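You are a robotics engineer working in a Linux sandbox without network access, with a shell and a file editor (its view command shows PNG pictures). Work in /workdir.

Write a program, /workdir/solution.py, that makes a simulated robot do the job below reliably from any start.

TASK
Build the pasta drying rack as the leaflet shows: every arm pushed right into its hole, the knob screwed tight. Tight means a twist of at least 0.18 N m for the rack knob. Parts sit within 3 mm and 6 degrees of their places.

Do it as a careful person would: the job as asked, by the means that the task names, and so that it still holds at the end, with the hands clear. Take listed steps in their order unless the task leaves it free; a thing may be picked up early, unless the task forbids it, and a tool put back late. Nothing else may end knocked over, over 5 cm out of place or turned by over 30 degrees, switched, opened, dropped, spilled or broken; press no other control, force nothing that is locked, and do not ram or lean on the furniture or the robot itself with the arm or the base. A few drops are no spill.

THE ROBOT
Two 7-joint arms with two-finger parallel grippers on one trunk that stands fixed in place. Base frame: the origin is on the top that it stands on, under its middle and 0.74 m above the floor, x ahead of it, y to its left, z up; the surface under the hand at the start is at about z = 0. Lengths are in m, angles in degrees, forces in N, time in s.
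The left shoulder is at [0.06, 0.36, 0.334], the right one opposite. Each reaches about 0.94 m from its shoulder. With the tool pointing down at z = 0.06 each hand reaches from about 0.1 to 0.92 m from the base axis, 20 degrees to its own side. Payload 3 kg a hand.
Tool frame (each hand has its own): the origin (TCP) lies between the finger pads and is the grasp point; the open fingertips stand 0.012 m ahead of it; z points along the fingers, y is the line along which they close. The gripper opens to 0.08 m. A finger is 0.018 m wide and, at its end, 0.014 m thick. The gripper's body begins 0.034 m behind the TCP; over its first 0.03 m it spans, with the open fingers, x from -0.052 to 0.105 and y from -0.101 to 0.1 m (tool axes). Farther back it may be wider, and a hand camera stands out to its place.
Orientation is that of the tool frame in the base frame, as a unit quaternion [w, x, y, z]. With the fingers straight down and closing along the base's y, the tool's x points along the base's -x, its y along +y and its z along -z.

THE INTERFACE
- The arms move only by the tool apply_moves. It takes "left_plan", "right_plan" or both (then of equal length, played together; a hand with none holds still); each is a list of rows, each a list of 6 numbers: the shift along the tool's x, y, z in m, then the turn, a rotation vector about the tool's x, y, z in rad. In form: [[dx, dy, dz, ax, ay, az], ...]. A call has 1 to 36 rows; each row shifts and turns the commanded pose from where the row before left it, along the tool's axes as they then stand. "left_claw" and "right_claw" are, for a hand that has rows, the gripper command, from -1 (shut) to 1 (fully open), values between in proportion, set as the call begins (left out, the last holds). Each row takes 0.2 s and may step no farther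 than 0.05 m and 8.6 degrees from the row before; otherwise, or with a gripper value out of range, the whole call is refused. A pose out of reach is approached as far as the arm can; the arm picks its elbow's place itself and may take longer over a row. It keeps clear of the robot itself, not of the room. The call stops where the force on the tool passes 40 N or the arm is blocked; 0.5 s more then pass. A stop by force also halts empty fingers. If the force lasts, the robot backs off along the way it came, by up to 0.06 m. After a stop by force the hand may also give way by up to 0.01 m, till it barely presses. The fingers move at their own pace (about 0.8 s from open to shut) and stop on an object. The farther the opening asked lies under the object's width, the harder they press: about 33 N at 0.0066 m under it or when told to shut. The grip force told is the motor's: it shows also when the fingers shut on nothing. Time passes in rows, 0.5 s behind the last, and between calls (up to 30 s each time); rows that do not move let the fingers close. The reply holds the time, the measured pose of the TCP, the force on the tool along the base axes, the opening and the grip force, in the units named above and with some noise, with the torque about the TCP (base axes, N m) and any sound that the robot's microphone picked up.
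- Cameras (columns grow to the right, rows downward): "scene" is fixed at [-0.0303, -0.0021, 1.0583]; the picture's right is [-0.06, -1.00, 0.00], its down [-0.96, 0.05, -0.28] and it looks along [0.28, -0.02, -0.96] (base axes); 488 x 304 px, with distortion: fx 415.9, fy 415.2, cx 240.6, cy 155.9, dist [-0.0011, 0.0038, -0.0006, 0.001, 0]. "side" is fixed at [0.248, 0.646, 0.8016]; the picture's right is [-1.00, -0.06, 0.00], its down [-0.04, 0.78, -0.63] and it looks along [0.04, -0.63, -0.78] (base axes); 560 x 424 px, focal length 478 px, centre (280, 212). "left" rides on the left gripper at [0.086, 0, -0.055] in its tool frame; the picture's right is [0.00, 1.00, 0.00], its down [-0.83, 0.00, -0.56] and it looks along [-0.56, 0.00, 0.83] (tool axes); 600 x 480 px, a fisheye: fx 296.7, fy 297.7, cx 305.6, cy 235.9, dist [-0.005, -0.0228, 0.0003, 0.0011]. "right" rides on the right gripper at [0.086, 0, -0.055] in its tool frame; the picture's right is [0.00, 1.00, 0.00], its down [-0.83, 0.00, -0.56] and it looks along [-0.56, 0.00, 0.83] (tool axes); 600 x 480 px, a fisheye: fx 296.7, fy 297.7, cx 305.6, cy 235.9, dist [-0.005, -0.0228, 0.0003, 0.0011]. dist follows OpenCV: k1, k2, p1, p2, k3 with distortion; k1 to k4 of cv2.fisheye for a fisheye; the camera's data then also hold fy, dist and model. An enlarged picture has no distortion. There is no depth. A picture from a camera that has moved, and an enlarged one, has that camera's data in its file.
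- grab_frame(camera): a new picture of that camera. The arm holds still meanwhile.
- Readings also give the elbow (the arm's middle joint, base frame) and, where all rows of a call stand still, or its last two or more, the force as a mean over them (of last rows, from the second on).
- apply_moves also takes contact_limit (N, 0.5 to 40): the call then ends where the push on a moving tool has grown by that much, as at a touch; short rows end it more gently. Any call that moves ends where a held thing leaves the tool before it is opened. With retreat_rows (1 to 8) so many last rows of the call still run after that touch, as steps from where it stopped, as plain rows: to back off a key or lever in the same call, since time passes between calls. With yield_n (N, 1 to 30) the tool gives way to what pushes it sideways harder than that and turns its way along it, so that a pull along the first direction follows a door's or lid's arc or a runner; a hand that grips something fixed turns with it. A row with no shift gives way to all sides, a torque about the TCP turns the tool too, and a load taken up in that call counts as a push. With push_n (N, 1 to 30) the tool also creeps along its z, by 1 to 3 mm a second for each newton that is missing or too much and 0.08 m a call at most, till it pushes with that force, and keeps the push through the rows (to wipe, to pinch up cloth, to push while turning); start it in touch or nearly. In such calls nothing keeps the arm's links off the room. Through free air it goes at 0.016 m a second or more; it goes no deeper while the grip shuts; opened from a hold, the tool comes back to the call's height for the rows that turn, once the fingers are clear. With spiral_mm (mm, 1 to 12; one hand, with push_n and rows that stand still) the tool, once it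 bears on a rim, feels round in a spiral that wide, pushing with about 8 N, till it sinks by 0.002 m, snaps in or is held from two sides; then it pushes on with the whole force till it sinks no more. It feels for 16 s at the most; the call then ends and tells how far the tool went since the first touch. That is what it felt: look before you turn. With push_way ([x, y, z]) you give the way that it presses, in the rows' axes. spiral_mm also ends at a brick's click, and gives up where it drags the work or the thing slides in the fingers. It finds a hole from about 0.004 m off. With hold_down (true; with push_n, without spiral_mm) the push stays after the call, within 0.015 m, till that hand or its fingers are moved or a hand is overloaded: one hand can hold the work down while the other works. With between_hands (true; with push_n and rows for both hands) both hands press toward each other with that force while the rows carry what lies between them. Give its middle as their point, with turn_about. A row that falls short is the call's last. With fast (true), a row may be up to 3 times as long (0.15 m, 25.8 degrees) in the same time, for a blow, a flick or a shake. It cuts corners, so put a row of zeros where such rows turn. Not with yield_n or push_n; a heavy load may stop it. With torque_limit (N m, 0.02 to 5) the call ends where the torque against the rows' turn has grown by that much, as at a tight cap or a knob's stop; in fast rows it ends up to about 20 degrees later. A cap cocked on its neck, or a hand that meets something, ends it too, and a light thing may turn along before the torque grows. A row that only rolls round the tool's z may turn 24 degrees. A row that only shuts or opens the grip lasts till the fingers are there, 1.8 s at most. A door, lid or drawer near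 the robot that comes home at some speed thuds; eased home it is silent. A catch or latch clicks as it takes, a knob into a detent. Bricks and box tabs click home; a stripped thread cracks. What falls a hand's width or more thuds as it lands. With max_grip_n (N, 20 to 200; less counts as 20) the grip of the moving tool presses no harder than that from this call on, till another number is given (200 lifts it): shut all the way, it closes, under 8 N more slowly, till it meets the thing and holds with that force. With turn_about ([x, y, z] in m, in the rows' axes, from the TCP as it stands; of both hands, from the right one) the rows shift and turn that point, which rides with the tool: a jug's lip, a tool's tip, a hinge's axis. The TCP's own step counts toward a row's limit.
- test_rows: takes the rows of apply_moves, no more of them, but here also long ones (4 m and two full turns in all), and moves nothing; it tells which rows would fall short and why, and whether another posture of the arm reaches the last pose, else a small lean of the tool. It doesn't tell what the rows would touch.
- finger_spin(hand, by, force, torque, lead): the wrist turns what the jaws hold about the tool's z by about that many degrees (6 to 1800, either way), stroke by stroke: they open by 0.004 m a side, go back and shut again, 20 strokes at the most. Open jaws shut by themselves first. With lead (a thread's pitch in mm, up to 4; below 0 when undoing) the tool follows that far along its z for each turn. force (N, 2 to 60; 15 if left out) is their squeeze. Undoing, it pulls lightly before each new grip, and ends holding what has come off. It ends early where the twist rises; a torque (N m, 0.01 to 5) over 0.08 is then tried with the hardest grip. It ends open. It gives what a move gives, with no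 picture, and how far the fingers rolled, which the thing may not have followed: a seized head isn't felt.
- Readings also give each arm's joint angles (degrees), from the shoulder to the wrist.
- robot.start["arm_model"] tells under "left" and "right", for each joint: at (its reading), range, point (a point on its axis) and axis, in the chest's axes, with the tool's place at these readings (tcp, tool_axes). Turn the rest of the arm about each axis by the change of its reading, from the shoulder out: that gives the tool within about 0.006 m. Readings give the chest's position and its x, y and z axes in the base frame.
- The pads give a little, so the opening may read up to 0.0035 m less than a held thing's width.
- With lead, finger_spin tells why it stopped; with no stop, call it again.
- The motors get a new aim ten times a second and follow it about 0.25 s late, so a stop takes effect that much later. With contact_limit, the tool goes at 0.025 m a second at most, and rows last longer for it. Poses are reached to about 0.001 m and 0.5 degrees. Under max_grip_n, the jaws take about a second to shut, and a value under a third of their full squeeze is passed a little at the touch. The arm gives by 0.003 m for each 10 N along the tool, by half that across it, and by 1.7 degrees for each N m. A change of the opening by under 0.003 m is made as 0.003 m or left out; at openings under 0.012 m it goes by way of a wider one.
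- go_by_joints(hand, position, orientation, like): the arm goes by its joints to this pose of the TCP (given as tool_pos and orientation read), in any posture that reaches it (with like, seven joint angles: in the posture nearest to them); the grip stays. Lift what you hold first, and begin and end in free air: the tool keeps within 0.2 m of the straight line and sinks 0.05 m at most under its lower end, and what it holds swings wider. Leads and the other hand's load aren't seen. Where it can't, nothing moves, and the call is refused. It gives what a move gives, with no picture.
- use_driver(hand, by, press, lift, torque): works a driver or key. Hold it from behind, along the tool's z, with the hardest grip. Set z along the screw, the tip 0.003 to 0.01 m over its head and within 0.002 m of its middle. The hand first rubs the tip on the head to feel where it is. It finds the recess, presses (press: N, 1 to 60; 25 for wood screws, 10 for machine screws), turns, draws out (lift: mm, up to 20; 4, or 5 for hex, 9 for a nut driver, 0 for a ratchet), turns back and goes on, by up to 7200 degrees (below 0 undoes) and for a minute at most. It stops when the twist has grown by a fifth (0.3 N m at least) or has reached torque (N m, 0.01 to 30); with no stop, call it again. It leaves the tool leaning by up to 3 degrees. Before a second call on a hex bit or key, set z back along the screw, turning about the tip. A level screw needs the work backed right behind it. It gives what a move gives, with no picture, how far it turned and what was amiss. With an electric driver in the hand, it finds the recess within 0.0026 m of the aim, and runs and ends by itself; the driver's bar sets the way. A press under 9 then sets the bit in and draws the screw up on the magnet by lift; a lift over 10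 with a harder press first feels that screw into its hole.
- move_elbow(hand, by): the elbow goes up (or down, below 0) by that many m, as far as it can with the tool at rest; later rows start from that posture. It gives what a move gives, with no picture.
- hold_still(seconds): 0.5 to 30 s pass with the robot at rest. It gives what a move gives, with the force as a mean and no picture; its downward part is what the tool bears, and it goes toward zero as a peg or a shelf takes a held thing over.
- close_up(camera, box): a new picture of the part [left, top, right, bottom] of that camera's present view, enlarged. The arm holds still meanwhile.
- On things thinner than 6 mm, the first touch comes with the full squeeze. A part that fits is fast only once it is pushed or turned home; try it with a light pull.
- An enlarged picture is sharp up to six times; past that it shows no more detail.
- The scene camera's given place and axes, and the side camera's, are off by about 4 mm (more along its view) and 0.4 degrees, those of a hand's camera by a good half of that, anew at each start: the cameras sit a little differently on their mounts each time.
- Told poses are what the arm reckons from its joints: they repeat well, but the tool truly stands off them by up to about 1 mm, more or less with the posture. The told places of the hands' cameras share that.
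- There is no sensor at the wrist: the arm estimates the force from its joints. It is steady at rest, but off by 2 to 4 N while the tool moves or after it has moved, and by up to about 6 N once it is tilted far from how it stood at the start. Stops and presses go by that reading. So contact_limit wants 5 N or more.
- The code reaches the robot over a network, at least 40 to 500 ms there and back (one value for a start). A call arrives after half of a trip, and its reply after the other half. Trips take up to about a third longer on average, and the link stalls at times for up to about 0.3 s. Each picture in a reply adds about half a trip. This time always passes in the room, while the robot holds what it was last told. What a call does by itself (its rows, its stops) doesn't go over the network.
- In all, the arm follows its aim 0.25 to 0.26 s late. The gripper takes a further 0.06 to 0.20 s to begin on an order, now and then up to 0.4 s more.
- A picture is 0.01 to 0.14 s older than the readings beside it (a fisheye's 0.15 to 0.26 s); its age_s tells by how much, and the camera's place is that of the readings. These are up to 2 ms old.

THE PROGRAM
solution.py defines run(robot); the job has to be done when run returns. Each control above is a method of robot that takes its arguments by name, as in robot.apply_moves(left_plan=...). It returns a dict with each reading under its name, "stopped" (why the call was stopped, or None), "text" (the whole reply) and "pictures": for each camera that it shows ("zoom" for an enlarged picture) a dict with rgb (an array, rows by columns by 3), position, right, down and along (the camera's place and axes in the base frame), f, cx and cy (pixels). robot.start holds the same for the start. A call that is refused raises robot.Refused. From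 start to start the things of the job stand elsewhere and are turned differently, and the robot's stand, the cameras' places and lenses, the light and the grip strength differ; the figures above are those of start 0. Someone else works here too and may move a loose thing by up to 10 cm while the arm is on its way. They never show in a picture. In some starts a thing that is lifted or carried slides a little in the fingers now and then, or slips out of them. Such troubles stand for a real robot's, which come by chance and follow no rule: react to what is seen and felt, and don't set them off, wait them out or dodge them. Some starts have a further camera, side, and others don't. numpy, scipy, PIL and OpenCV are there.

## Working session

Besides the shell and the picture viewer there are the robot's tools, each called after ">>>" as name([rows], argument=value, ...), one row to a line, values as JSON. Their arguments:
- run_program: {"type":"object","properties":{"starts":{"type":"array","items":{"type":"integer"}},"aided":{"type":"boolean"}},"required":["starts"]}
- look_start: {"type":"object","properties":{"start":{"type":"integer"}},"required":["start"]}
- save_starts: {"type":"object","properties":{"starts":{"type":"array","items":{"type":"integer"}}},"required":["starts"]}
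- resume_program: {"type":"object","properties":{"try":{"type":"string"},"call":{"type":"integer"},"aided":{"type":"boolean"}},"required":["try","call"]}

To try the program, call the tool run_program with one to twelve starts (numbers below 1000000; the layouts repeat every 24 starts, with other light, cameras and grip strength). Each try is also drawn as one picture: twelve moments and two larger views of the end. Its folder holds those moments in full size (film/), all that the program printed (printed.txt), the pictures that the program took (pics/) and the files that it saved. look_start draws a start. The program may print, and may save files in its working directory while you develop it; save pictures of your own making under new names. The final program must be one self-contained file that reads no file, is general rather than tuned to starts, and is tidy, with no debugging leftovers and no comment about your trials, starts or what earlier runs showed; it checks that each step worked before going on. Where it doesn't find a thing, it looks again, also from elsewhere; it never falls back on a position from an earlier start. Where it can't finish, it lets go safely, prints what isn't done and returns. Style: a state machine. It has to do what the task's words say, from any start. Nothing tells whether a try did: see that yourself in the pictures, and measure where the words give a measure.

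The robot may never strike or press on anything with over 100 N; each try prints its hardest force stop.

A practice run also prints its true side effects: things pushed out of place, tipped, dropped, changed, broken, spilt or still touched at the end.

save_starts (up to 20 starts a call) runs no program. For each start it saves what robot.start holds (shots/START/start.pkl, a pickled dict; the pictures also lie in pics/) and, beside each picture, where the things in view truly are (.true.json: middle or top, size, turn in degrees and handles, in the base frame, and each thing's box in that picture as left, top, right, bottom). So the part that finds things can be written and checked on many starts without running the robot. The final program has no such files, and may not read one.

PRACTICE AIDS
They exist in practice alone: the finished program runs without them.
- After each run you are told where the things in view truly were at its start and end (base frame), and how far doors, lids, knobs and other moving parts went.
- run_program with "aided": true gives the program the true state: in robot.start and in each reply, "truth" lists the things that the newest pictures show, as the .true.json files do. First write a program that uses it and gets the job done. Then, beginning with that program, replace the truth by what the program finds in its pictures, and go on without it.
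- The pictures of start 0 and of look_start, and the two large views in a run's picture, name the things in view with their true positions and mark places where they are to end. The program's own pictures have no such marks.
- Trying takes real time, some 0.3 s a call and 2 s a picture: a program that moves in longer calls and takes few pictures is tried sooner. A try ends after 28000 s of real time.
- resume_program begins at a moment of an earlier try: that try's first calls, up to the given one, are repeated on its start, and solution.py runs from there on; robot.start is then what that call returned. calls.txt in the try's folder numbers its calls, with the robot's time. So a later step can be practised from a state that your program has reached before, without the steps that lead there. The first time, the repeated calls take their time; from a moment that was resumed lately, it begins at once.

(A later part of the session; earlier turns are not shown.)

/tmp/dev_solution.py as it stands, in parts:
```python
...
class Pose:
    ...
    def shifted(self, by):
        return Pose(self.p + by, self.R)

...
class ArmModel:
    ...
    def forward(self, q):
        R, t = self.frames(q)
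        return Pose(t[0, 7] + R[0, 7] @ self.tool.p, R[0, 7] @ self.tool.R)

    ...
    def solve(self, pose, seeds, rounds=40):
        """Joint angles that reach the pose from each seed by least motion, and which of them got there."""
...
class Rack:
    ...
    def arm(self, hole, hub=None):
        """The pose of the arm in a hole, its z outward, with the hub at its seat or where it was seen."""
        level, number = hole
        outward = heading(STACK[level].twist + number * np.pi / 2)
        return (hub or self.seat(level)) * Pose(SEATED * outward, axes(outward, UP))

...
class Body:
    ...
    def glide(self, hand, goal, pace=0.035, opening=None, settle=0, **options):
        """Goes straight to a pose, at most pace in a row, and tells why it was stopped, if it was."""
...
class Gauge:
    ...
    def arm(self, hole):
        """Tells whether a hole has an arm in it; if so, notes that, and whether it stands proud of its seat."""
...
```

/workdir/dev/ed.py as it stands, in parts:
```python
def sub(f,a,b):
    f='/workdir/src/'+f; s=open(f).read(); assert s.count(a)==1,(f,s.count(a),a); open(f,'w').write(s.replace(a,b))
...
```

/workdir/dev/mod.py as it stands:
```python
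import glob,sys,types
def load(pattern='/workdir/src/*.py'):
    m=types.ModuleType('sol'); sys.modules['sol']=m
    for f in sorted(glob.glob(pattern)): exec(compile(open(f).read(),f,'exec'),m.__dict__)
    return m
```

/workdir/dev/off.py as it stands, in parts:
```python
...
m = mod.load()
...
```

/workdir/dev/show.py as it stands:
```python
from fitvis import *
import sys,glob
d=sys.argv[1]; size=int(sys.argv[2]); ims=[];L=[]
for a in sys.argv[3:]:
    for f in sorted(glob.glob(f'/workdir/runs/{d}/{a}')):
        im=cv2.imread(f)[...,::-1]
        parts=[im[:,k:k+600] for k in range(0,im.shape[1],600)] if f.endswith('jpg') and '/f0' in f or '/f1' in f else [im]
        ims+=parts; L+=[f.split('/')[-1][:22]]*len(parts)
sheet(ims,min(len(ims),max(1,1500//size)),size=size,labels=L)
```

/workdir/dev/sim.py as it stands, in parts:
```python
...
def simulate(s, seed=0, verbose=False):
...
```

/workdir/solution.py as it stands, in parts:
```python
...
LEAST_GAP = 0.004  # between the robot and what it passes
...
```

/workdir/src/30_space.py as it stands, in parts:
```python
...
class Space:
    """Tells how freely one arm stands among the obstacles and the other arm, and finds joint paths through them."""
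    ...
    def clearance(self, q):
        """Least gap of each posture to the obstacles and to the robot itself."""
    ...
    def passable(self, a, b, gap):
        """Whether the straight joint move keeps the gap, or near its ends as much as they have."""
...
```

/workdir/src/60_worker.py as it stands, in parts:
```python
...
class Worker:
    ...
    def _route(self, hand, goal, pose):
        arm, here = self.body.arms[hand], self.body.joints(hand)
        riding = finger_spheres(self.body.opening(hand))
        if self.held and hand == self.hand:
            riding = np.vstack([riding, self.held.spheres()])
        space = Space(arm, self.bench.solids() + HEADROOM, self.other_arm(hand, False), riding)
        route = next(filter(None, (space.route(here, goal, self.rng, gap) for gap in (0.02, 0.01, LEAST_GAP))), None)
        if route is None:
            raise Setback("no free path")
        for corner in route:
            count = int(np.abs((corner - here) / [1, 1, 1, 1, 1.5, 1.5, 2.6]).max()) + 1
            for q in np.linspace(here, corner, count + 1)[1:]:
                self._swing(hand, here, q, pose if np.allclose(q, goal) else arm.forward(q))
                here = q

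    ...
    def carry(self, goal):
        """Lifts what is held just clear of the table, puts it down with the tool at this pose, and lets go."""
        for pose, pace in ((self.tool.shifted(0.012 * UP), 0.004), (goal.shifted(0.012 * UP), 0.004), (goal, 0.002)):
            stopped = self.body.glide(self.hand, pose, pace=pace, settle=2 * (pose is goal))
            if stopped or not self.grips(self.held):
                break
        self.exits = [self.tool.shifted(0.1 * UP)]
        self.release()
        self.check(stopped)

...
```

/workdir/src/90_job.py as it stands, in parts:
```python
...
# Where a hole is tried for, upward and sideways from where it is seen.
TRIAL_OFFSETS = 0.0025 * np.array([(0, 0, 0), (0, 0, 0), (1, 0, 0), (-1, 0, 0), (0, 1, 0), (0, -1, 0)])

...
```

View /workdir/dev/v.png

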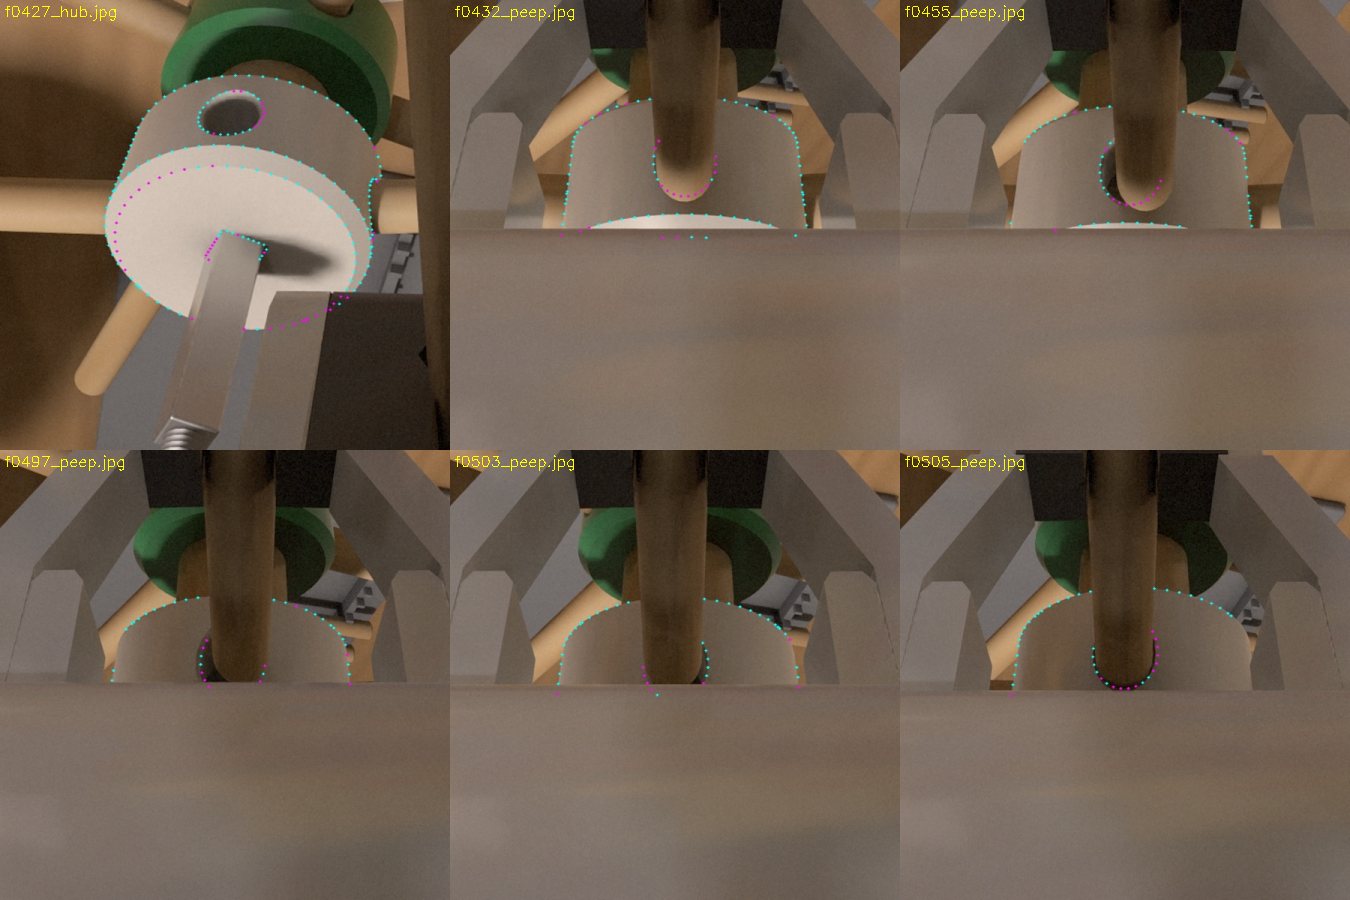

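```bash
cd /workdir && ./py dev/show.py 059_start111 500 'f0424*' 'f0429*' 'f0435*' 'f0452*' 'f0482*' 'f0500*'; awk '{c=substr($3,2)+0} (c>=410 && c<=427)' runs/059_start111/log.txt | cut -c1-170; awk '$1>=420 && $1<=440' runs/059_start111/moves.txt | cut -c1-200
```

```text
  799  676.3 c410   fit arm q0.77 s0.83 p[261.3, -110.6, 211.1] d[0.3, -0.4, 0.1] [0.2, 0.1, -0.0] yaw-168.0 
  799  676.3 c410   arm (2, 2) True 
  799  676.3 c410 INSERT -> CHOOSE 
  800  676.3 c410 CHOOSE -> PICK arm [376.2, -418.1, 24.2] right INSERT (2, 1) score 0.74 q[-83.0, -50.0, 92.0, 163.0, 78.0, 52.0, -57.0]
  809  691.6 c417   at right 0.49 [376.5, -418.2, 103.1] dq 3.0
  810  691.6 c418   fit lying q0.92 s1.00 p[376.0, -417.7, 22.2] d[-2.0, 0.3, 0.2] [0.1, -1.1, 0.0] yaw176.3 
  813  696.2 c420   feel left 0.2 F [0.4, 0.7, 0.8] off [-1.3, -0.8, -0.2]
  814  697.3 c421   shut 0.0107
  816  699.4 c423   fit grip q0.86 s0.93 p[374.0, -416.2, 99.0] d[0.4, 0.0, -1.4] [-0.0, 1.1, -0.0] yaw-1.4 
  816  699.4 c423 PICK -> INSERT 
  823  707.9 c426   at right 0.48 [309.6, 12.8, 342.7] dq 1.0
  825  707.9 c427   fit hub q0.70 s0.89 p[272.9, -105.9, 211.2] d[-0.8, 1.6, 0.3] [0.0, -0.1, -0.3] yaw-18.3 
420 696.2 apply r 12 [377.2, -418.6, 26.4] [0.009, 0.032, 0.999, -0.002] F [0.4, 0.7, 0.8] M [-0.14, 0.18, 0.13] w 0.0278 q [-100.4, -49.1, 114.7, 157.8, 94.9, 42.9, -67.6] 
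421 697.3 apply r 1 [377.2, -418.6, 26.4] [0.009, 0.032, 0.999, -0.002] F [0.4, 0.6, 0.5] M [-0.12, 0.19, 0.14] w 0.0107 q [-100.4, -49.1, 114.7, 157.8, 94.9, 42.9, -67.6] 
422 699.4 apply r 7 [375.5, -417.1, 101.8] [0.009, 0.032, 0.999, -0.002] F [0.5, 0.3, 0.8] M [-0.05, 0.23, -0.08] w 0.0107 q [-82.3, -44.6, 91.6, 163.8, 76.8, 45.6, -56.8] 
424 702.4 go_by r 0 [376.3, -416.8, 360.1] [0.009, 0.031, 0.999, -0.002] F [0.6, 0.8, 1.0] M [-0.11, 0.18, -0.27] w 0.0107 q [-60.7, -58.9, 40.0, 151.4, 34.3, 81.1, -39.1] 
425 706.5 go_by r 0 [309.3, 13.2, 342.9] [0.008, 0.629, 0.778, -0.008] F [1.1, 0.1, 1.1] M [0.17, 0.05, -0.19] w 0.0107 q [-19.7, -46.1, 63.9, 132.2, 40.4, 77.1, 101.7] 
426 707.9 apply r 3 [309.6, 12.8, 342.7] [0.002, 0.629, 0.777, -0.005] F [0.3, 0.5, 1.1] M [0.14, -0.02, -0.19] w 0.0107 q [-19.5, -46.0, 63.5, 132.5, 40.9, 76.9, 101.4] 
428 710.0 apply r 5 [249.4, -3.0, 253.8] [0.006, 0.629, 0.777, -0.009] F [-0.3, 0.5, 0.9] M [0.09, -0.14, 0.06] w 0.0107 q [-9.8, -50.0, 68.8, 146.4, 49.4, 68.1, 102.5] 
430 711.7 apply r 3 [250.9, -2.0, 215.4] [0.015, 0.629, 0.777, -0.012] F [-0.4, 0.3, 0.5] M [-0.1, -0.12, 0.11] w 0.0107 q [-13.1, -48.7, 75.9, 147.7, 52.7, 63.1, 101.7] 
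431 712.8 apply r 2 [250.9, -2.0, 215.5] [0.015, 0.629, 0.777, -0.012] F [-0.1, 0.3, 0.4] M [-0.1, -0.1, 0.11] w 0.0107 q [-13.1, -48.7, 75.9, 147.7, 52.7, 63.1, 101.7] 
433 717.3 apply r 17 [251.5, -10.2, 216.4] [0.015, 0.628, 0.778, -0.012] F [-1.2, 6.7, 0.6] M [-0.25, -0.02, 0.09] w 0.0107 q [-12.1, -49.0, 74.6, 148.9, 52.5, 63.1, 101.0] 
434 719.0 apply r 5 [250.5, -3.5, 215.3] [0.015, 0.629, 0.777, -0.012] F [-0.5, -0.8, 1.0] M [0.08, -0.22, 0.08] w 0.0107 q [-12.8, -48.6, 75.7, 148.0, 52.6, 62.9, 101.7] 
436 720.5 apply r 2 [251.1, -2.0, 216.7] [0.012, 0.629, 0.777, -0.018] F [0.0, -0.2, 2.7] M [0.1, -0.2, 0.14] w 0.0107 q [-13.4, -48.2, 75.7, 147.3, 52.0, 63.7, 101.8] 
438 725.0 apply r 17 [253.0, -10.7, 216.6] [0.012, 0.629, 0.777, -0.017] F [-1.9, 6.1, 0.0] M [-0.18, -0.07, 0.12] w 0.0107 q [-12.6, -48.3, 74.5, 148.6, 51.9, 63.5, 100.9] 
439 726.7 apply r 5 [251.4, -2.7, 216.8] [0.016, 0.629, 0.777, -0.016] F [0.4, 0.0, 0.1] M [-0.07, -0.12, -0.02] w 0.0107 q [-13.1, -48.3, 75.6, 147.5, 51.8, 63.3, 101.9] 
```

View /workdir/dev/v.png

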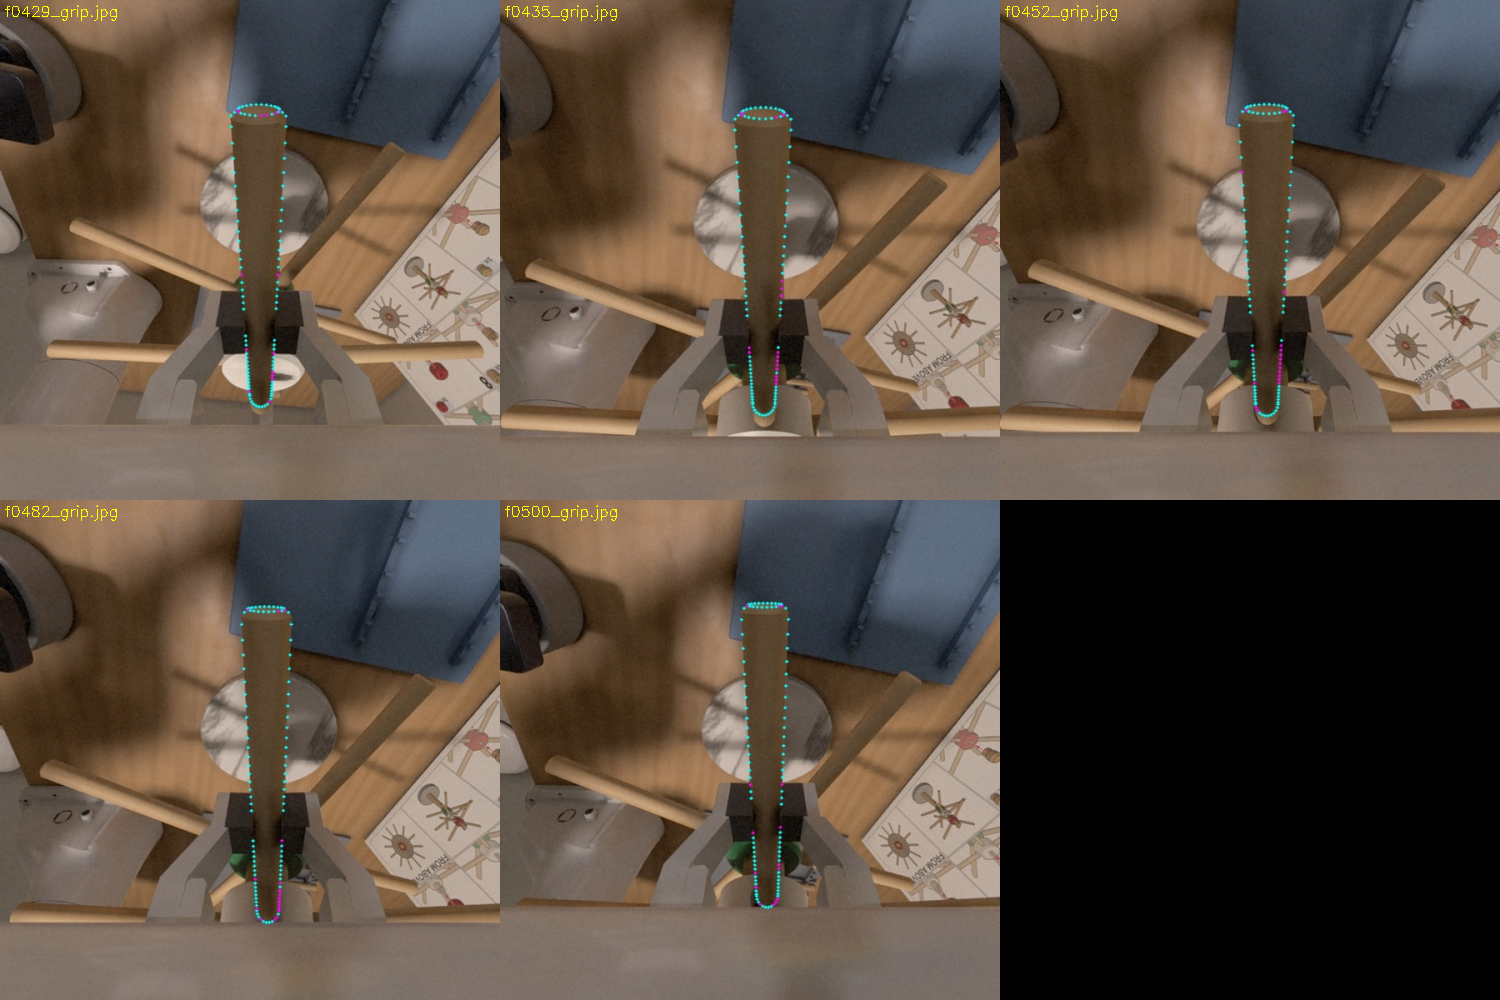

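```bash
cd /workdir && ./py - <<'P'
import glob, re, collections
cnt = collections.Counter(); ex = collections.defaultdict(list)
for f in sorted(glob.glob('runs/0[45]*_start*/log.txt')):
    if int(f[5:8]) < 43: continue
    k = 0
    for l in open(f):
        if ' enter ' in l:
            if 'True' in l: cnt[k] += 1; (k > 1) and ex[k].append(f[5:-8] + ':' + l.split()[2]); k = 0
            else: k += 1
        if 'SETBACK insert' in l and k: cnt[('fail', k)] += 1; ex[('fail', k)].append(f[5:-8] + ':' + l.split()[2]); k = 0
print(cnt)
for k, v in ex.items(): print(k, v)
P
./py dev/show.py 059_start111 700 'f0423*' 'f0429*'; cat src/44_fit.py
```

```text
Counter({0: 589, 1: 8, 2: 2, ('fail', 6): 2, 5: 2, 3: 1})
2 ['043_start49:c576', '058_start93:c498']
('fail', 6) ['050_start80:c414', '059_start111:c463']
3 ['058_start81:c223']
5 ['058_start92:c427', '059_start111:c505']
# ---------------------------------------------------------------- fitting shapes to pictures


class Trace:
    """A shape's outline in one picture, and how it moves with small shifts and turns along the given axes."""

    def __init__(self, picture, shape, pose, along, others):
        points, tangents = shape.outline(pose.inverse()(picture.frame.p))
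        points, tangents = pose(points), tangents @ pose.R.T
        self.total = len(points)
        seen = picture.shows(points, others)
        points, tangents = points[seen], tangents[seen]
        self.picture, self.points, self.pixels = picture, points, picture.project(points)
        slope = np.stack([picture.project(points + step) - self.pixels for step in 1e-5 * np.eye(3)], -1) / 1e-5
        self.normals = unit(np.einsum("nij,nj->ni", slope, tangents)[:, ::-1] * (1, -1) + 1e-12)
        lever = np.stack([np.cross(axis, points - pose.p) for axis in along.T], -1)
        self.motion = np.concatenate([slope @ along, slope @ lever], 2)
        self.across = np.einsum("ni,nik->nk", self.normals, self.motion)


class Fit:
    """Finds the pose of a shape near a guess; spread is the guess's doubt in shift and turn along the axes."""

    def __init__(self, pictures, shape, guess, spread, along=None, others=None):
        self.pictures, self.shape, self.others = pictures, shape, others
        self.guess = self.pose = guess
        self.spread = np.maximum(spread, 1e-6)
        self.along = np.eye(3) if along is None else along
        self.quality = self.ends = self.seen = 0.0
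        self.covariance = np.diag(self.spread ** 2)

    def _traces(self):
        traces = [Trace(picture, self.shape, self.pose, self.along, self.others) for picture in self.pictures]
        return [trace for trace in traces if len(trace.points) >= 8]

    def offset(self):
        shift, turn = self.pose.p - self.guess.p, rotvec(self.pose.R @ self.guess.R.T)
        return np.concatenate([shift @ self.along, turn @ self.along])

    def _step(self, step):
        self.pose = self.pose.turned(self.along @ step[3:]).shifted(self.along @ step[:3])

    def search(self, count=1500):
        """A population of poses climbs onto the edges, first blurred and then ever sharper."""
        rng = np.random.default_rng(0)
        for doubt in (1.0, 0.3):
            traces = self._traces()
            if not traces:
                break
            motion = np.vstack([trace.across for trace in traces])
            stiffness = motion.T @ motion / len(motion)
            reach = doubt * np.sqrt(np.trace(stiffness * np.outer(self.spread, self.spread)))
            offset, steps = self.offset(), rng.normal(size=(count, 6)) * self.spread * doubt
            steps[0] = 0
            for blur in [b for b in (8, 8, 5, 5, 3) if b < reach / 3] + [3, 2, 2, 1.3]:
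                score = np.hstack([self._support(trace, steps, blur) for trace in traces]).mean(1)
                score -= 0.004 * (((steps + offset) / self.spread) ** 2).sum(1)
                best = steps[np.argsort(-score)[:count // 12]]
                jitter = np.linalg.cholesky(np.linalg.inv(4 * stiffness / blur ** 2 + np.diag(4 / self.spread ** 2)))
                steps = np.vstack([best, np.repeat(best, 11, 0) + rng.normal(size=(11 * len(best), 6)) @ jitter.T])
            self._step(best[0])
        return self.refine()

    @staticmethod
    def _support(trace, steps, blur):
        some = slice(None, None, len(trace.points) // 120 + 1)
        pixels = trace.pixels[some] + (steps @ trace.motion[some].reshape(-1, 6).T).reshape(len(steps), -1, 2)
        return trace.picture.edges.support(pixels, trace.normals[some], blur)

    def refine(self):
        """Draws the outline onto the nearest edges; quality is the share of it that then lies on one."""
        for reach in (4, 3, 2, 2):
            traces = self._traces()
            if not traces:
                self.quality = self.ends = self.seen = 0.0
                break
            found = [trace.picture.edges.nearest(trace.pixels, trace.normals, reach) for trace in traces]
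            miss, clear = np.hstack(found)
            motion, step = np.vstack([trace.across for trace in traces]), np.zeros(6)
            for _ in range(4):
                weight = clear / (1 + ((miss - motion @ step) / (0.4 * reach)) ** 2) ** 2 / 2
                matrix = motion.T @ (motion * weight[:, None]) + np.diag(self.spread ** -2.0)
                step = np.linalg.solve(matrix, motion.T @ (weight * miss) - self.offset() / self.spread ** 2)
            self._step(step)
            hits = clear / (1 + ((miss - motion @ step) / 1.5) ** 4)
            height = (np.vstack([trace.points for trace in traces]) - self.pose.p) @ self.pose.z
            self.quality = float(hits.mean())
            self.ends = min(np.mean(hits[end]) if end.any() else 0.0
                            for end in (height < self.shape.bottom + 0.002, height > self.shape.top - 0.002))
            self.seen = max(len(trace.points) / trace.total for trace in traces)
            self.covariance = np.linalg.inv(matrix)
        return self

    def rate(self, blur=1.3):
        """How well the outline lies on edges just as it stands."""
        traces = self._traces()
        return float(np.hstack([self._support(t, np.zeros((1, 6)), blur) for t in traces]).mean()) if traces else 0.0


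def best_spin(fits, shape):
    """The bearing of a shape with four like sides that suits best where these fits have found its round form."""
    def rate(angle):
        return sum(Fit(fit.pictures, shape, spun(fit.pose, angle), np.zeros(6), others=fit.others).rate(2)
                   for fit in fits)

    return max(np.radians(np.arange(0, 90, 2.5)), key=rate)


def spun(pose, angle):
    """The pose turned about its own axis, so that its x has this bearing."""
    return Pose(pose.p, axes(pose.z, heading(angle)))


def square_bearing(fits, shape):
    """How a shape with four like sides is turned, from fits of its round form in several views."""
    rough, doubt = best_spin(fits, shape), (0.0003, 0.0003, 0.0003, 0.001, 0.001, 0.05)
    fits = [Fit(fit.pictures, shape, spun(fit.pose, rough), doubt, others=fit.others).refine() for fit in fits]
    return rough + np.average([fit.offset()[5] for fit in fits], weights=[1 / fit.covariance[5, 5] for fit in fits])


def mount_error(fits):
    """The error of a hand camera's mount, from free fits of the stand, which truly stands upright on the table."""
    rows = [np.eye(6, 8) / np.array([0.0015, 0.0015, 0.005, 0.004, 0.004, 0.004])[:, None]]
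    misses = [np.zeros(6)]
    for fit in fits:
        camera = fit.pictures[0].frame
        lever = np.cross(camera.R.T, fit.pose.p - camera.p).T
        effect = np.block([[camera.R, lever], [np.zeros((3, 3)), camera.R]])[:5]
        arm_error = effect @ np.diag([0.0003 ** 2] * 3 + [0.0008 ** 2] * 3) @ effect.T
        weight = np.linalg.inv(np.linalg.cholesky(fit.covariance[:5, :5] + arm_error))
        rows.append(weight @ np.hstack([effect, -np.eye(5, 2)]))
        misses.append(-weight @ np.concatenate([fit.pose.p - flat(fits[0].pose.p), np.cross(UP, fit.pose.z)[:2]]))
    error = np.linalg.lstsq(np.vstack(rows), np.concatenate(misses), rcond=None)[0]
    return Pose(error[:3], rot(error[3:6]))
```

View /workdir/dev/v.png

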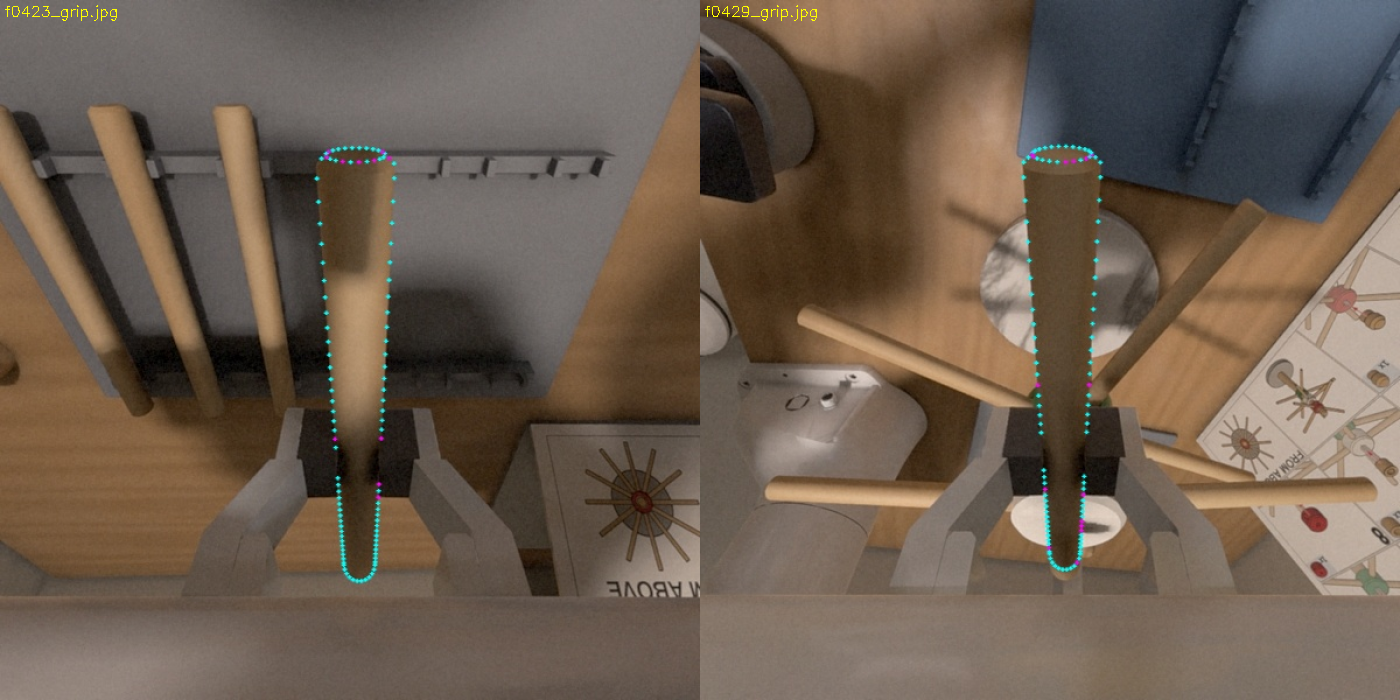

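```bash
cd /workdir && awk '{c=substr($3,2)+0} (c>=380 && c<=428)' runs/058_start92/log.txt | cut -c1-150; ls runs/058_start92 | grep -E '^f0(39|40|41|42)' | tr '\n' ' '
```

```text
  839  585.1 c380   fit lying q0.90 s1.00 p[389.9, -444.9, 22.0] d[-2.1, 0.4, -0.4] [0.1, -1.5, -0.0] yaw-179.8 
  842  589.2 c382   feel left 0.1 F [-0.3, -0.4, 1.1] off [-0.9, -0.3, -0.1]
  843  590.4 c383   shut 0.0108
  848  592.3 c385   fit grip q0.90 s0.95 p[388.6, -444.6, 99.2] d[0.3, -0.4, -1.6] [-0.0, 1.5, -0.1] yaw178.1 
  848  592.3 c385 PICK -> INSERT 
  858  599.2 c389   at right 0.16 [277.8, -224.4, 342.0] dq 2.0
  859  599.2 c390   fit hub q0.73 s0.89 p[335.4, -112.7, 211.3] d[-2.0, 0.2, 0.4] [-0.1, 0.1, 1.0] yaw4.7 
  862  601.0 c392   fit grip q0.80 s0.93 p[245.9, -172.5, 249.7] d[-0.4, 0.4, 1.1] [-0.0, 0.4, -0.1] yaw-11.7 
  865  603.3 c395   fit peep q0.77 s0.53 p[335.7, -112.6, 211.0] d[0.4, 0.1, -0.3] [0.1, -0.0, -0.8] yaw4.0 
  870  607.5 c396   enter False F [-4.8, -2.4, -0.1]
  874  609.0 c398   fit grip q0.78 s0.93 p[246.2, -171.5, 211.9] d[0.4, -0.0, -0.2] [-0.0, -1.0, -0.0] yaw-159.9 
  878  611.1 c401   fit peep q0.75 s0.41 p[336.3, -112.0, 211.1] d[1.0, 0.6, -0.2] [0.1, -0.0, -0.1] yaw4.6 
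  884  615.3 c402   enter False F [-5.3, -3.1, 0.4]
  888  617.1 c404   fit grip q0.73 s0.97 p[246.0, -172.1, 212.8] d[0.2, 0.2, -0.8] [-0.0, -1.6, 0.1] yaw-150.6 
  891  619.3 c407   fit peep q0.70 s0.36 p[336.6, -112.5, 211.1] d[1.2, 0.2, -0.2] [0.0, -0.0, -0.8] yaw3.9 
  896  623.5 c408   enter False F [-4.1, -4.1, 0.6]
  900  625.0 c410   fit grip q0.74 s0.94 p[246.7, -172.2, 214.7] d[0.1, -0.3, -0.0] [-0.0, -2.0, 0.0] yaw-143.2 
  904  627.2 c413   fit peep q0.76 s0.22 p[336.6, -112.4, 211.1] d[1.2, 0.2, -0.2] [0.0, -0.0, -0.6] yaw4.2 
  911  631.3 c414   enter False F [-4.7, -5.2, 3.8]
  914  632.9 c416   fit grip q0.75 s0.93 p[247.2, -171.8, 208.2] d[0.1, -0.0, 0.1] [0.0, -0.9, -0.0] yaw-145.5 
  918  635.0 c419   fit peep q0.89 s0.20 p[336.9, -112.3, 211.2] d[1.5, 0.3, -0.1] [0.0, -0.0, -0.2] yaw4.5 
  923  639.2 c420   enter False F [-5.6, -2.7, 2.9]
  927  640.8 c422   fit grip q0.78 s0.92 p[245.8, -170.4, 211.2] d[0.5, 0.0, 0.4] [0.0, -0.6, -0.2] yaw-157.0 
  930  642.9 c425   fit peep q0.72 s0.20 p[336.3, -112.4, 211.2] d[0.9, 0.2, -0.1] [0.0, 0.0, 0.1] yaw4.8 
  937  647.1 c427   fit peep q0.60 s0.24 p[336.1, -112.9, 211.1] d[-0.2, -0.4, -0.1] [0.0, -0.0, 3.2] yaw8.0 
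  937  647.1 c427   enter True F [-1.2, -1.3, 2.1]
f0390_hub.jpg f0392_grip.jpg f0395_peep.jpg f0398_grip.jpg f0401_peep.jpg f0404_grip.jpg f0407_peep.jpg f0410_grip.jpg f0413_peep.jpg f0416_grip.jpg f0419_peep.jpg f0422_grip.jpg f0425_peep.jpg f0427_peep.jpg 
```

```bash
cd /workdir && ./py dev/show.py 058_start92 450 'f0385*' 'f0392*' 'f0398*' 'f0395*' 'f0407*' 'f0425*'
```

```text
(no output)
```

View /workdir/dev/v.png

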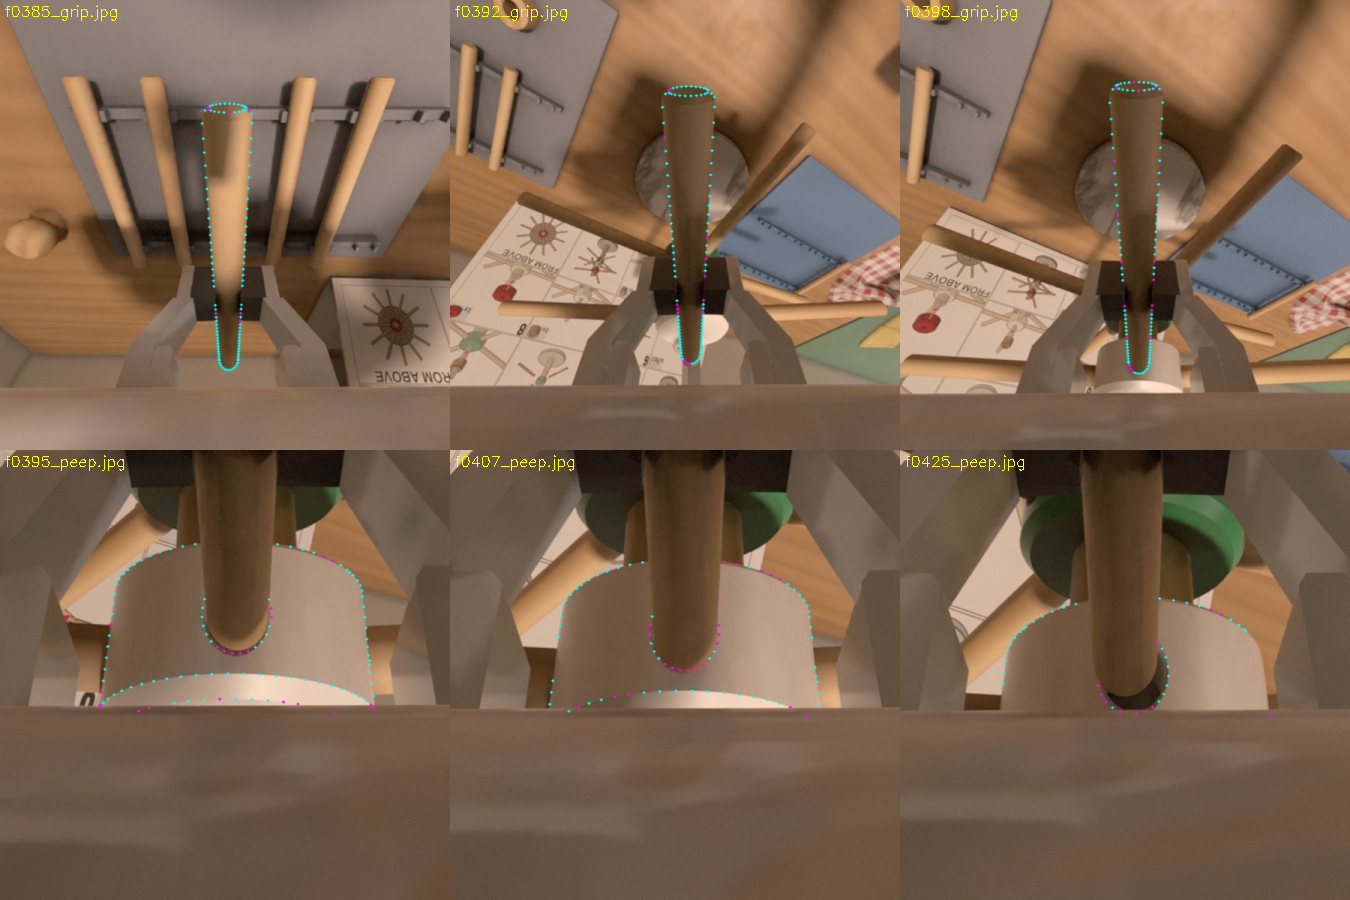

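```bash
cd /workdir && ./py - <<'P'
from ed import *
sub('90_job.py', "TRIAL_OFFSETS = 0.0025 * np.array([(0, 0, 0), (0, 0, 0), (1, 0, 0), (-1, 0, 0), (0, 1, 0), (0, -1, 0)])",
 "TRIAL_OFFSETS = 0.0025 * np.array([(0, 0, 0), (0, 0, 0), (-1, 0, 0), (1, 0, 0), (-2, 0, 0), (0, 1, 0), (0, -1, 0)])")
sub('60_worker.py', "            stopped = self.body.glide(self.hand, pose, pace=pace, settle=2 * (pose is goal))\n",
 "            stopped = self.body.glide(self.hand, pose, pace=pace, settle=2 * (pose is goal), contact_limit=23)\n")
P
grep -n -A8 'def arm(' src/46_kit.py; dev/build.sh; ./py dev/lint.py | tail -5; (timeout 550 ./py dev/sim.py 1 14 6 16 2 > /tmp/s1.txt 2>&1 & timeout 550 ./py dev/sim.py 1 4 7 8 22 > /tmp/s2.txt 2>&1; wait); cut -c1-260 /tmp/s1.txt /tmp/s2.txt
```

```text
84:    def arm(self, hole, hub=None):
85-        """The pose of the arm in a hole, its z outward, with the hub at its seat or where it was seen."""
86-        level, number = hole
87-        outward = heading(STACK[level].twist + number * np.pi / 2)
88-        return (hub or self.seat(level)) * Pose(SEATED * outward, axes(outward, UP))
89-
90-    def holes(self, below=len(STACK)):
91-        return [(level, number) for level in range(below) if STACK[level] in HUBS for number in range(4)]
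92-
unused local spared in fitting 2062
unused local least in look_over 2197
unused local number in inspect 2416
unknown attrs ['Refused', 'apply_moves', 'close_up', 'finger_spin', 'go_by_joints', 'grab_frame', 'start']
long lines []
14 OK 63s stand [ 0.246 -0.269]->[ 0.384 -0.213]; stage arm[,0.4,,-0.43]r>[ 0.58 -0.58] | low [(0.01, 'take arm[,0.4,,-0.43]r'), (0.14, 'take spa[,0.28,-0.51]r'), (0.34, 'take arm[,0.4,,-0.47]r')]
6 OK 49s stage spa[,0.32,-0.3,]l>[0.51 0.37]; stage spa[,0.21,-0.31]l>[0.51 0.32] | low [(-0.23, 'take arm[,0.39,-0.38]r'), (0.19, 'ins(2, 2)'), (0.34, 'take kno[,0.28,-0.54]r')]
16 OK 49s stand [ 0.294 -0.104]->[ 0.32  -0.092]; stage kno[,0.22,-0.52]r>[ 0.45 -0.59] | low [(-0.16, 'take spa[,0.24,-0.42]r'), (0.32, 'take kno[,0.22,-0.52]r'), (0.37, 'ins(2, 2)')]
2 OK 60s stand [ 0.342 -0.159]->[ 0.368 -0.156]; stage kno[,0.25,-0.51]r>[ 0.45 -0.59] | low [(0.15, 'take red[0.05,0.18]r'), (0.29, 'take spa[,0.27,-0.46]r'), (0.34, 'ins(2, 2)')]
4 OK 90s stand [ 0.295 -0.133]->[ 0.352 -0.134]; stage spa[,0.35,-0.28]r>[ 0.43 -0.61]; stage spa[,0.29,-0.27]l>[0.51 0.36]; stage kno[,0.22,-0.54]r>[ 0.38 -0.65]; NOPATH ins(0, 0) | low [(-0.01, 'take arm[,0.39,-0.37]l'), (0.26, 'take whi[0.09,0.21]r'), (0.31
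7 OK 57s stand [ 0.243 -0.108]->[ 0.32  -0.108]; stage spa[,0.29,-0.26]l>[0.51 0.36]; stage kno[,0.22,-0.51]r>[ 0.42 -0.64] | low [(-0.13, 'take red[0.11,0.05]r'), (-0.04, 'ins(2, 2)'), (0.27, 'take kno[,0.22,-0.51]r')]
8 OK 55s stand [ 0.268 -0.136]->[ 0.288 -0.113]; stage spa[,0.25,-0.29]l>[0.5  0.26]; stage spa[,0.19,-0.44]r>[ 0.46 -0.56]; stage kno[,0.2,,-0.54]r>[ 0.5  -0.47]; stage arm[0.34,0.12]l>[0.51 0.37] | low [(-0.81, 'take spa[,0.19,-0.44]r'), (0.01, 'take arm[0.3
22 OK 53s stand [ 0.225 -0.052]->[ 0.288 -0.056]; stage spa[,0.39,-0.16]l>[0.5  0.47]; stage red[0.05,0.14]r>[ 0.48 -0.52]; stage kno[,0.27,-0.42]r>[ 0.53 -0.36] | low [(0.06, 'take kno[,0.27,-0.42]r'), (0.17, 'take red[0.05,0.14]r'), (0.36, 'ins(4, 2)')]
```

```bash
cd /workdir && cat > dev/sim2.py <<'E'
import sim, sys, pickle
from off import *
orig = m.Space.route
def route(self, start, goal, rng, gap, rounds=60):
    out = orig(self, start, goal, rng, gap, rounds)
    if out is None:
        print('  fail gap', gap, 'q', np.degrees(start).round().tolist(), np.degrees(goal).round().tolist(), 'clear', (self.clearance(np.array([start, goal])) * 1000).round(1), 'at', self.arm.forward(start).p.round(3), self.arm.forward(goal).p.round(3))
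        if gap < 0.005:
            for end in (start, goal):
                here = self.arm.forward(end); q = end
                for h in (0.06, 0.14, max(0.2, m.SAFE_HEIGHT - here.p[2])):
                    r, ok = self.arm.solve(here.shifted(h * m.UP), q); print('    ', round(h, 2), ok, (self.clearance(r) * 1000).round(1), self.passable(q, r[0], gap)); q = r[0]
            print('    retries', [orig(self, start, goal, np.random.default_rng(k), gap) is not None for k in range(8)])
            print('    retries 200', [orig(self, start, goal, np.random.default_rng(k), gap, 200) is not None for k in range(8)])
    return out
m.Space.route = route
for s in sys.argv[2:]: sim.simulate(int(s), int(sys.argv[1]))
E
(timeout 560 ./py dev/sim2.py 1 4 > /tmp/s1.txt 2>&1 & timeout 560 ./py dev/sim2.py 2 4 8 6 > /tmp/s2.txt 2>&1; wait); cut -c1-260 /tmp/s1.txt /tmp/s2.txt
```

```text
  fail gap 0.02 q [53.0, -6.0, -4.0, 131.0, -1.0, 55.0, -27.0] [60.0, 59.0, 17.0, 65.0, -41.0, 56.0, 91.0] clear [91.6 10.1] at [ 0.385 -0.015  0.297] [ 0.364 -0.365  0.097]
  fail gap 0.01 q [53.0, -6.0, -4.0, 131.0, -1.0, 55.0, -27.0] [60.0, 59.0, 17.0, 65.0, -41.0, 56.0, 91.0] clear [91.6 10.1] at [ 0.385 -0.015  0.297] [ 0.364 -0.365  0.097]
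  fail gap 0.02 q [60.0, 59.0, 17.0, 65.0, -41.0, 56.0, 91.0] [38.0, 36.0, 9.0, 78.0, 12.0, 77.0, -125.0] clear [10.1 28.2] at [ 0.364 -0.365  0.097] [ 0.509 -0.158  0.252]
  fail gap 0.01 q [60.0, 59.0, 17.0, 65.0, -41.0, 56.0, 91.0] [38.0, 36.0, 9.0, 78.0, 12.0, 77.0, -125.0] clear [10.1 28.2] at [ 0.364 -0.365  0.097] [ 0.509 -0.158  0.252]
  fail gap 0.004 q [60.0, 59.0, 17.0, 65.0, -41.0, 56.0, 91.0] [38.0, 36.0, 9.0, 78.0, 12.0, 77.0, -125.0] clear [10.1 28.2] at [ 0.364 -0.365  0.097] [ 0.509 -0.158  0.252]
     0.06 [ True] [-0.6] False
     0.14 [ True] [4.] False
     0.26 [ True] [-18.] False
     0.06 [ True] [-15.5] True
     0.14 [ True] [-29.4] False
     0.2 [ True] [-29.3] False
    retries [True, True, True, True, True, True, True, True]
    retries 200 [True, True, True, True, True, True, True, True]
4 OK 112s stand [ 0.295 -0.133]->[ 0.352 -0.134]; stage spa[,0.35,-0.28]r>[ 0.43 -0.61]; stage spa[,0.29,-0.27]l>[0.51 0.36]; stage kno[,0.22,-0.54]r>[ 0.38 -0.65]; NOPATH ins(0, 0) | low [(-0.01, 'take arm[,0.39,-0.37]l'), (0.26, 'take whi[0.09,0.21]r'), (0.3
  fail gap 0.02 q [37.0, -6.0, 12.0, 131.0, 2.0, 55.0, -29.0] [60.0, 59.0, 16.0, 65.0, -40.0, 56.0, 91.0] clear [91.6 10.1] at [ 0.385 -0.015  0.297] [ 0.364 -0.365  0.097]
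  fail gap 0.01 q [37.0, -6.0, 12.0, 131.0, 2.0, 55.0, -29.0] [60.0, 59.0, 16.0, 65.0, -40.0, 56.0, 91.0] clear [91.6 10.1] at [ 0.385 -0.015  0.297] [ 0.364 -0.365  0.097]
  fail gap 0.02 q [60.0, 59.0, 16.0, 65.0, -40.0, 56.0, 91.0] [37.0, 36.0, 11.0, 78.0, 11.0, 77.0, -124.0] clear [10.1 28.2] at [ 0.364 -0.365  0.097] [ 0.509 -0.158  0.252]
4 OK 64s stand [ 0.295 -0.133]->[ 0.352 -0.134]; stage spa[,0.35,-0.28]r>[ 0.43 -0.61]; stage spa[,0.29,-0.27]l>[0.51 0.36]; stage kno[,0.22,-0.54]r>[ 0.38 -0.65] | low [(-0.01, 'take arm[,0.39,-0.37]l'), (0.28, 'take arm[,0.39,-0.41]r'), (0.28, 'take whi[0.09
8 OK 52s stand [ 0.268 -0.136]->[ 0.288 -0.113]; stage spa[,0.25,-0.29]l>[0.5  0.26]; stage spa[,0.19,-0.44]r>[ 0.46 -0.56]; stage kno[,0.2,,-0.54]r>[ 0.5  -0.47]; stage arm[0.34,0.12]l>[0.51 0.37] | low [(-0.84, 'take spa[,0.19,-0.44]r'), (0.01, 'take arm[0.3
6 OK 43s stage spa[,0.32,-0.3,]l>[0.51 0.37]; stage spa[,0.21,-0.31]l>[0.51 0.32] | low [(-0.43, 'take arm[,0.39,-0.38]r'), (-0.15, 'ins(0, 0)'), (0.19, 'ins(2, 2)')]
```

```bash
cd /workdir && ./py - <<'P'
from ed import *
sub('60_worker.py', "        route = next(filter(None, (space.route(here, goal, self.rng, gap) for gap in (0.02, 0.01, LEAST_GAP))), None)\n",
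 "        routes = (space.route(here, goal, self.rng, gap) for gap in (0.02, 0.01, 0.007, 0.005, LEAST_GAP))\n        route = next(filter(None, routes), None)\n")
P
dev/build.sh; ./py dev/lint.py | tail -2; cp solution.py /tmp/final_c.py; cat /tmp/pat.py; dev/build.sh dev/hook.py /tmp/pat.py
```

```text
unknown attrs ['Refused', 'apply_moves', 'close_up', 'finger_spin', 'go_by_joints', 'grab_frame', 'start']
long lines []
_wrap(Gauge, 'open_side', lambda g, a, out: _say('  open side', out))
_wrap(Chooser, 'trapped', lambda g, a, out: _say('  trapped', a[1].p[:2].round(3), [p.kind.name for p in out]))
```

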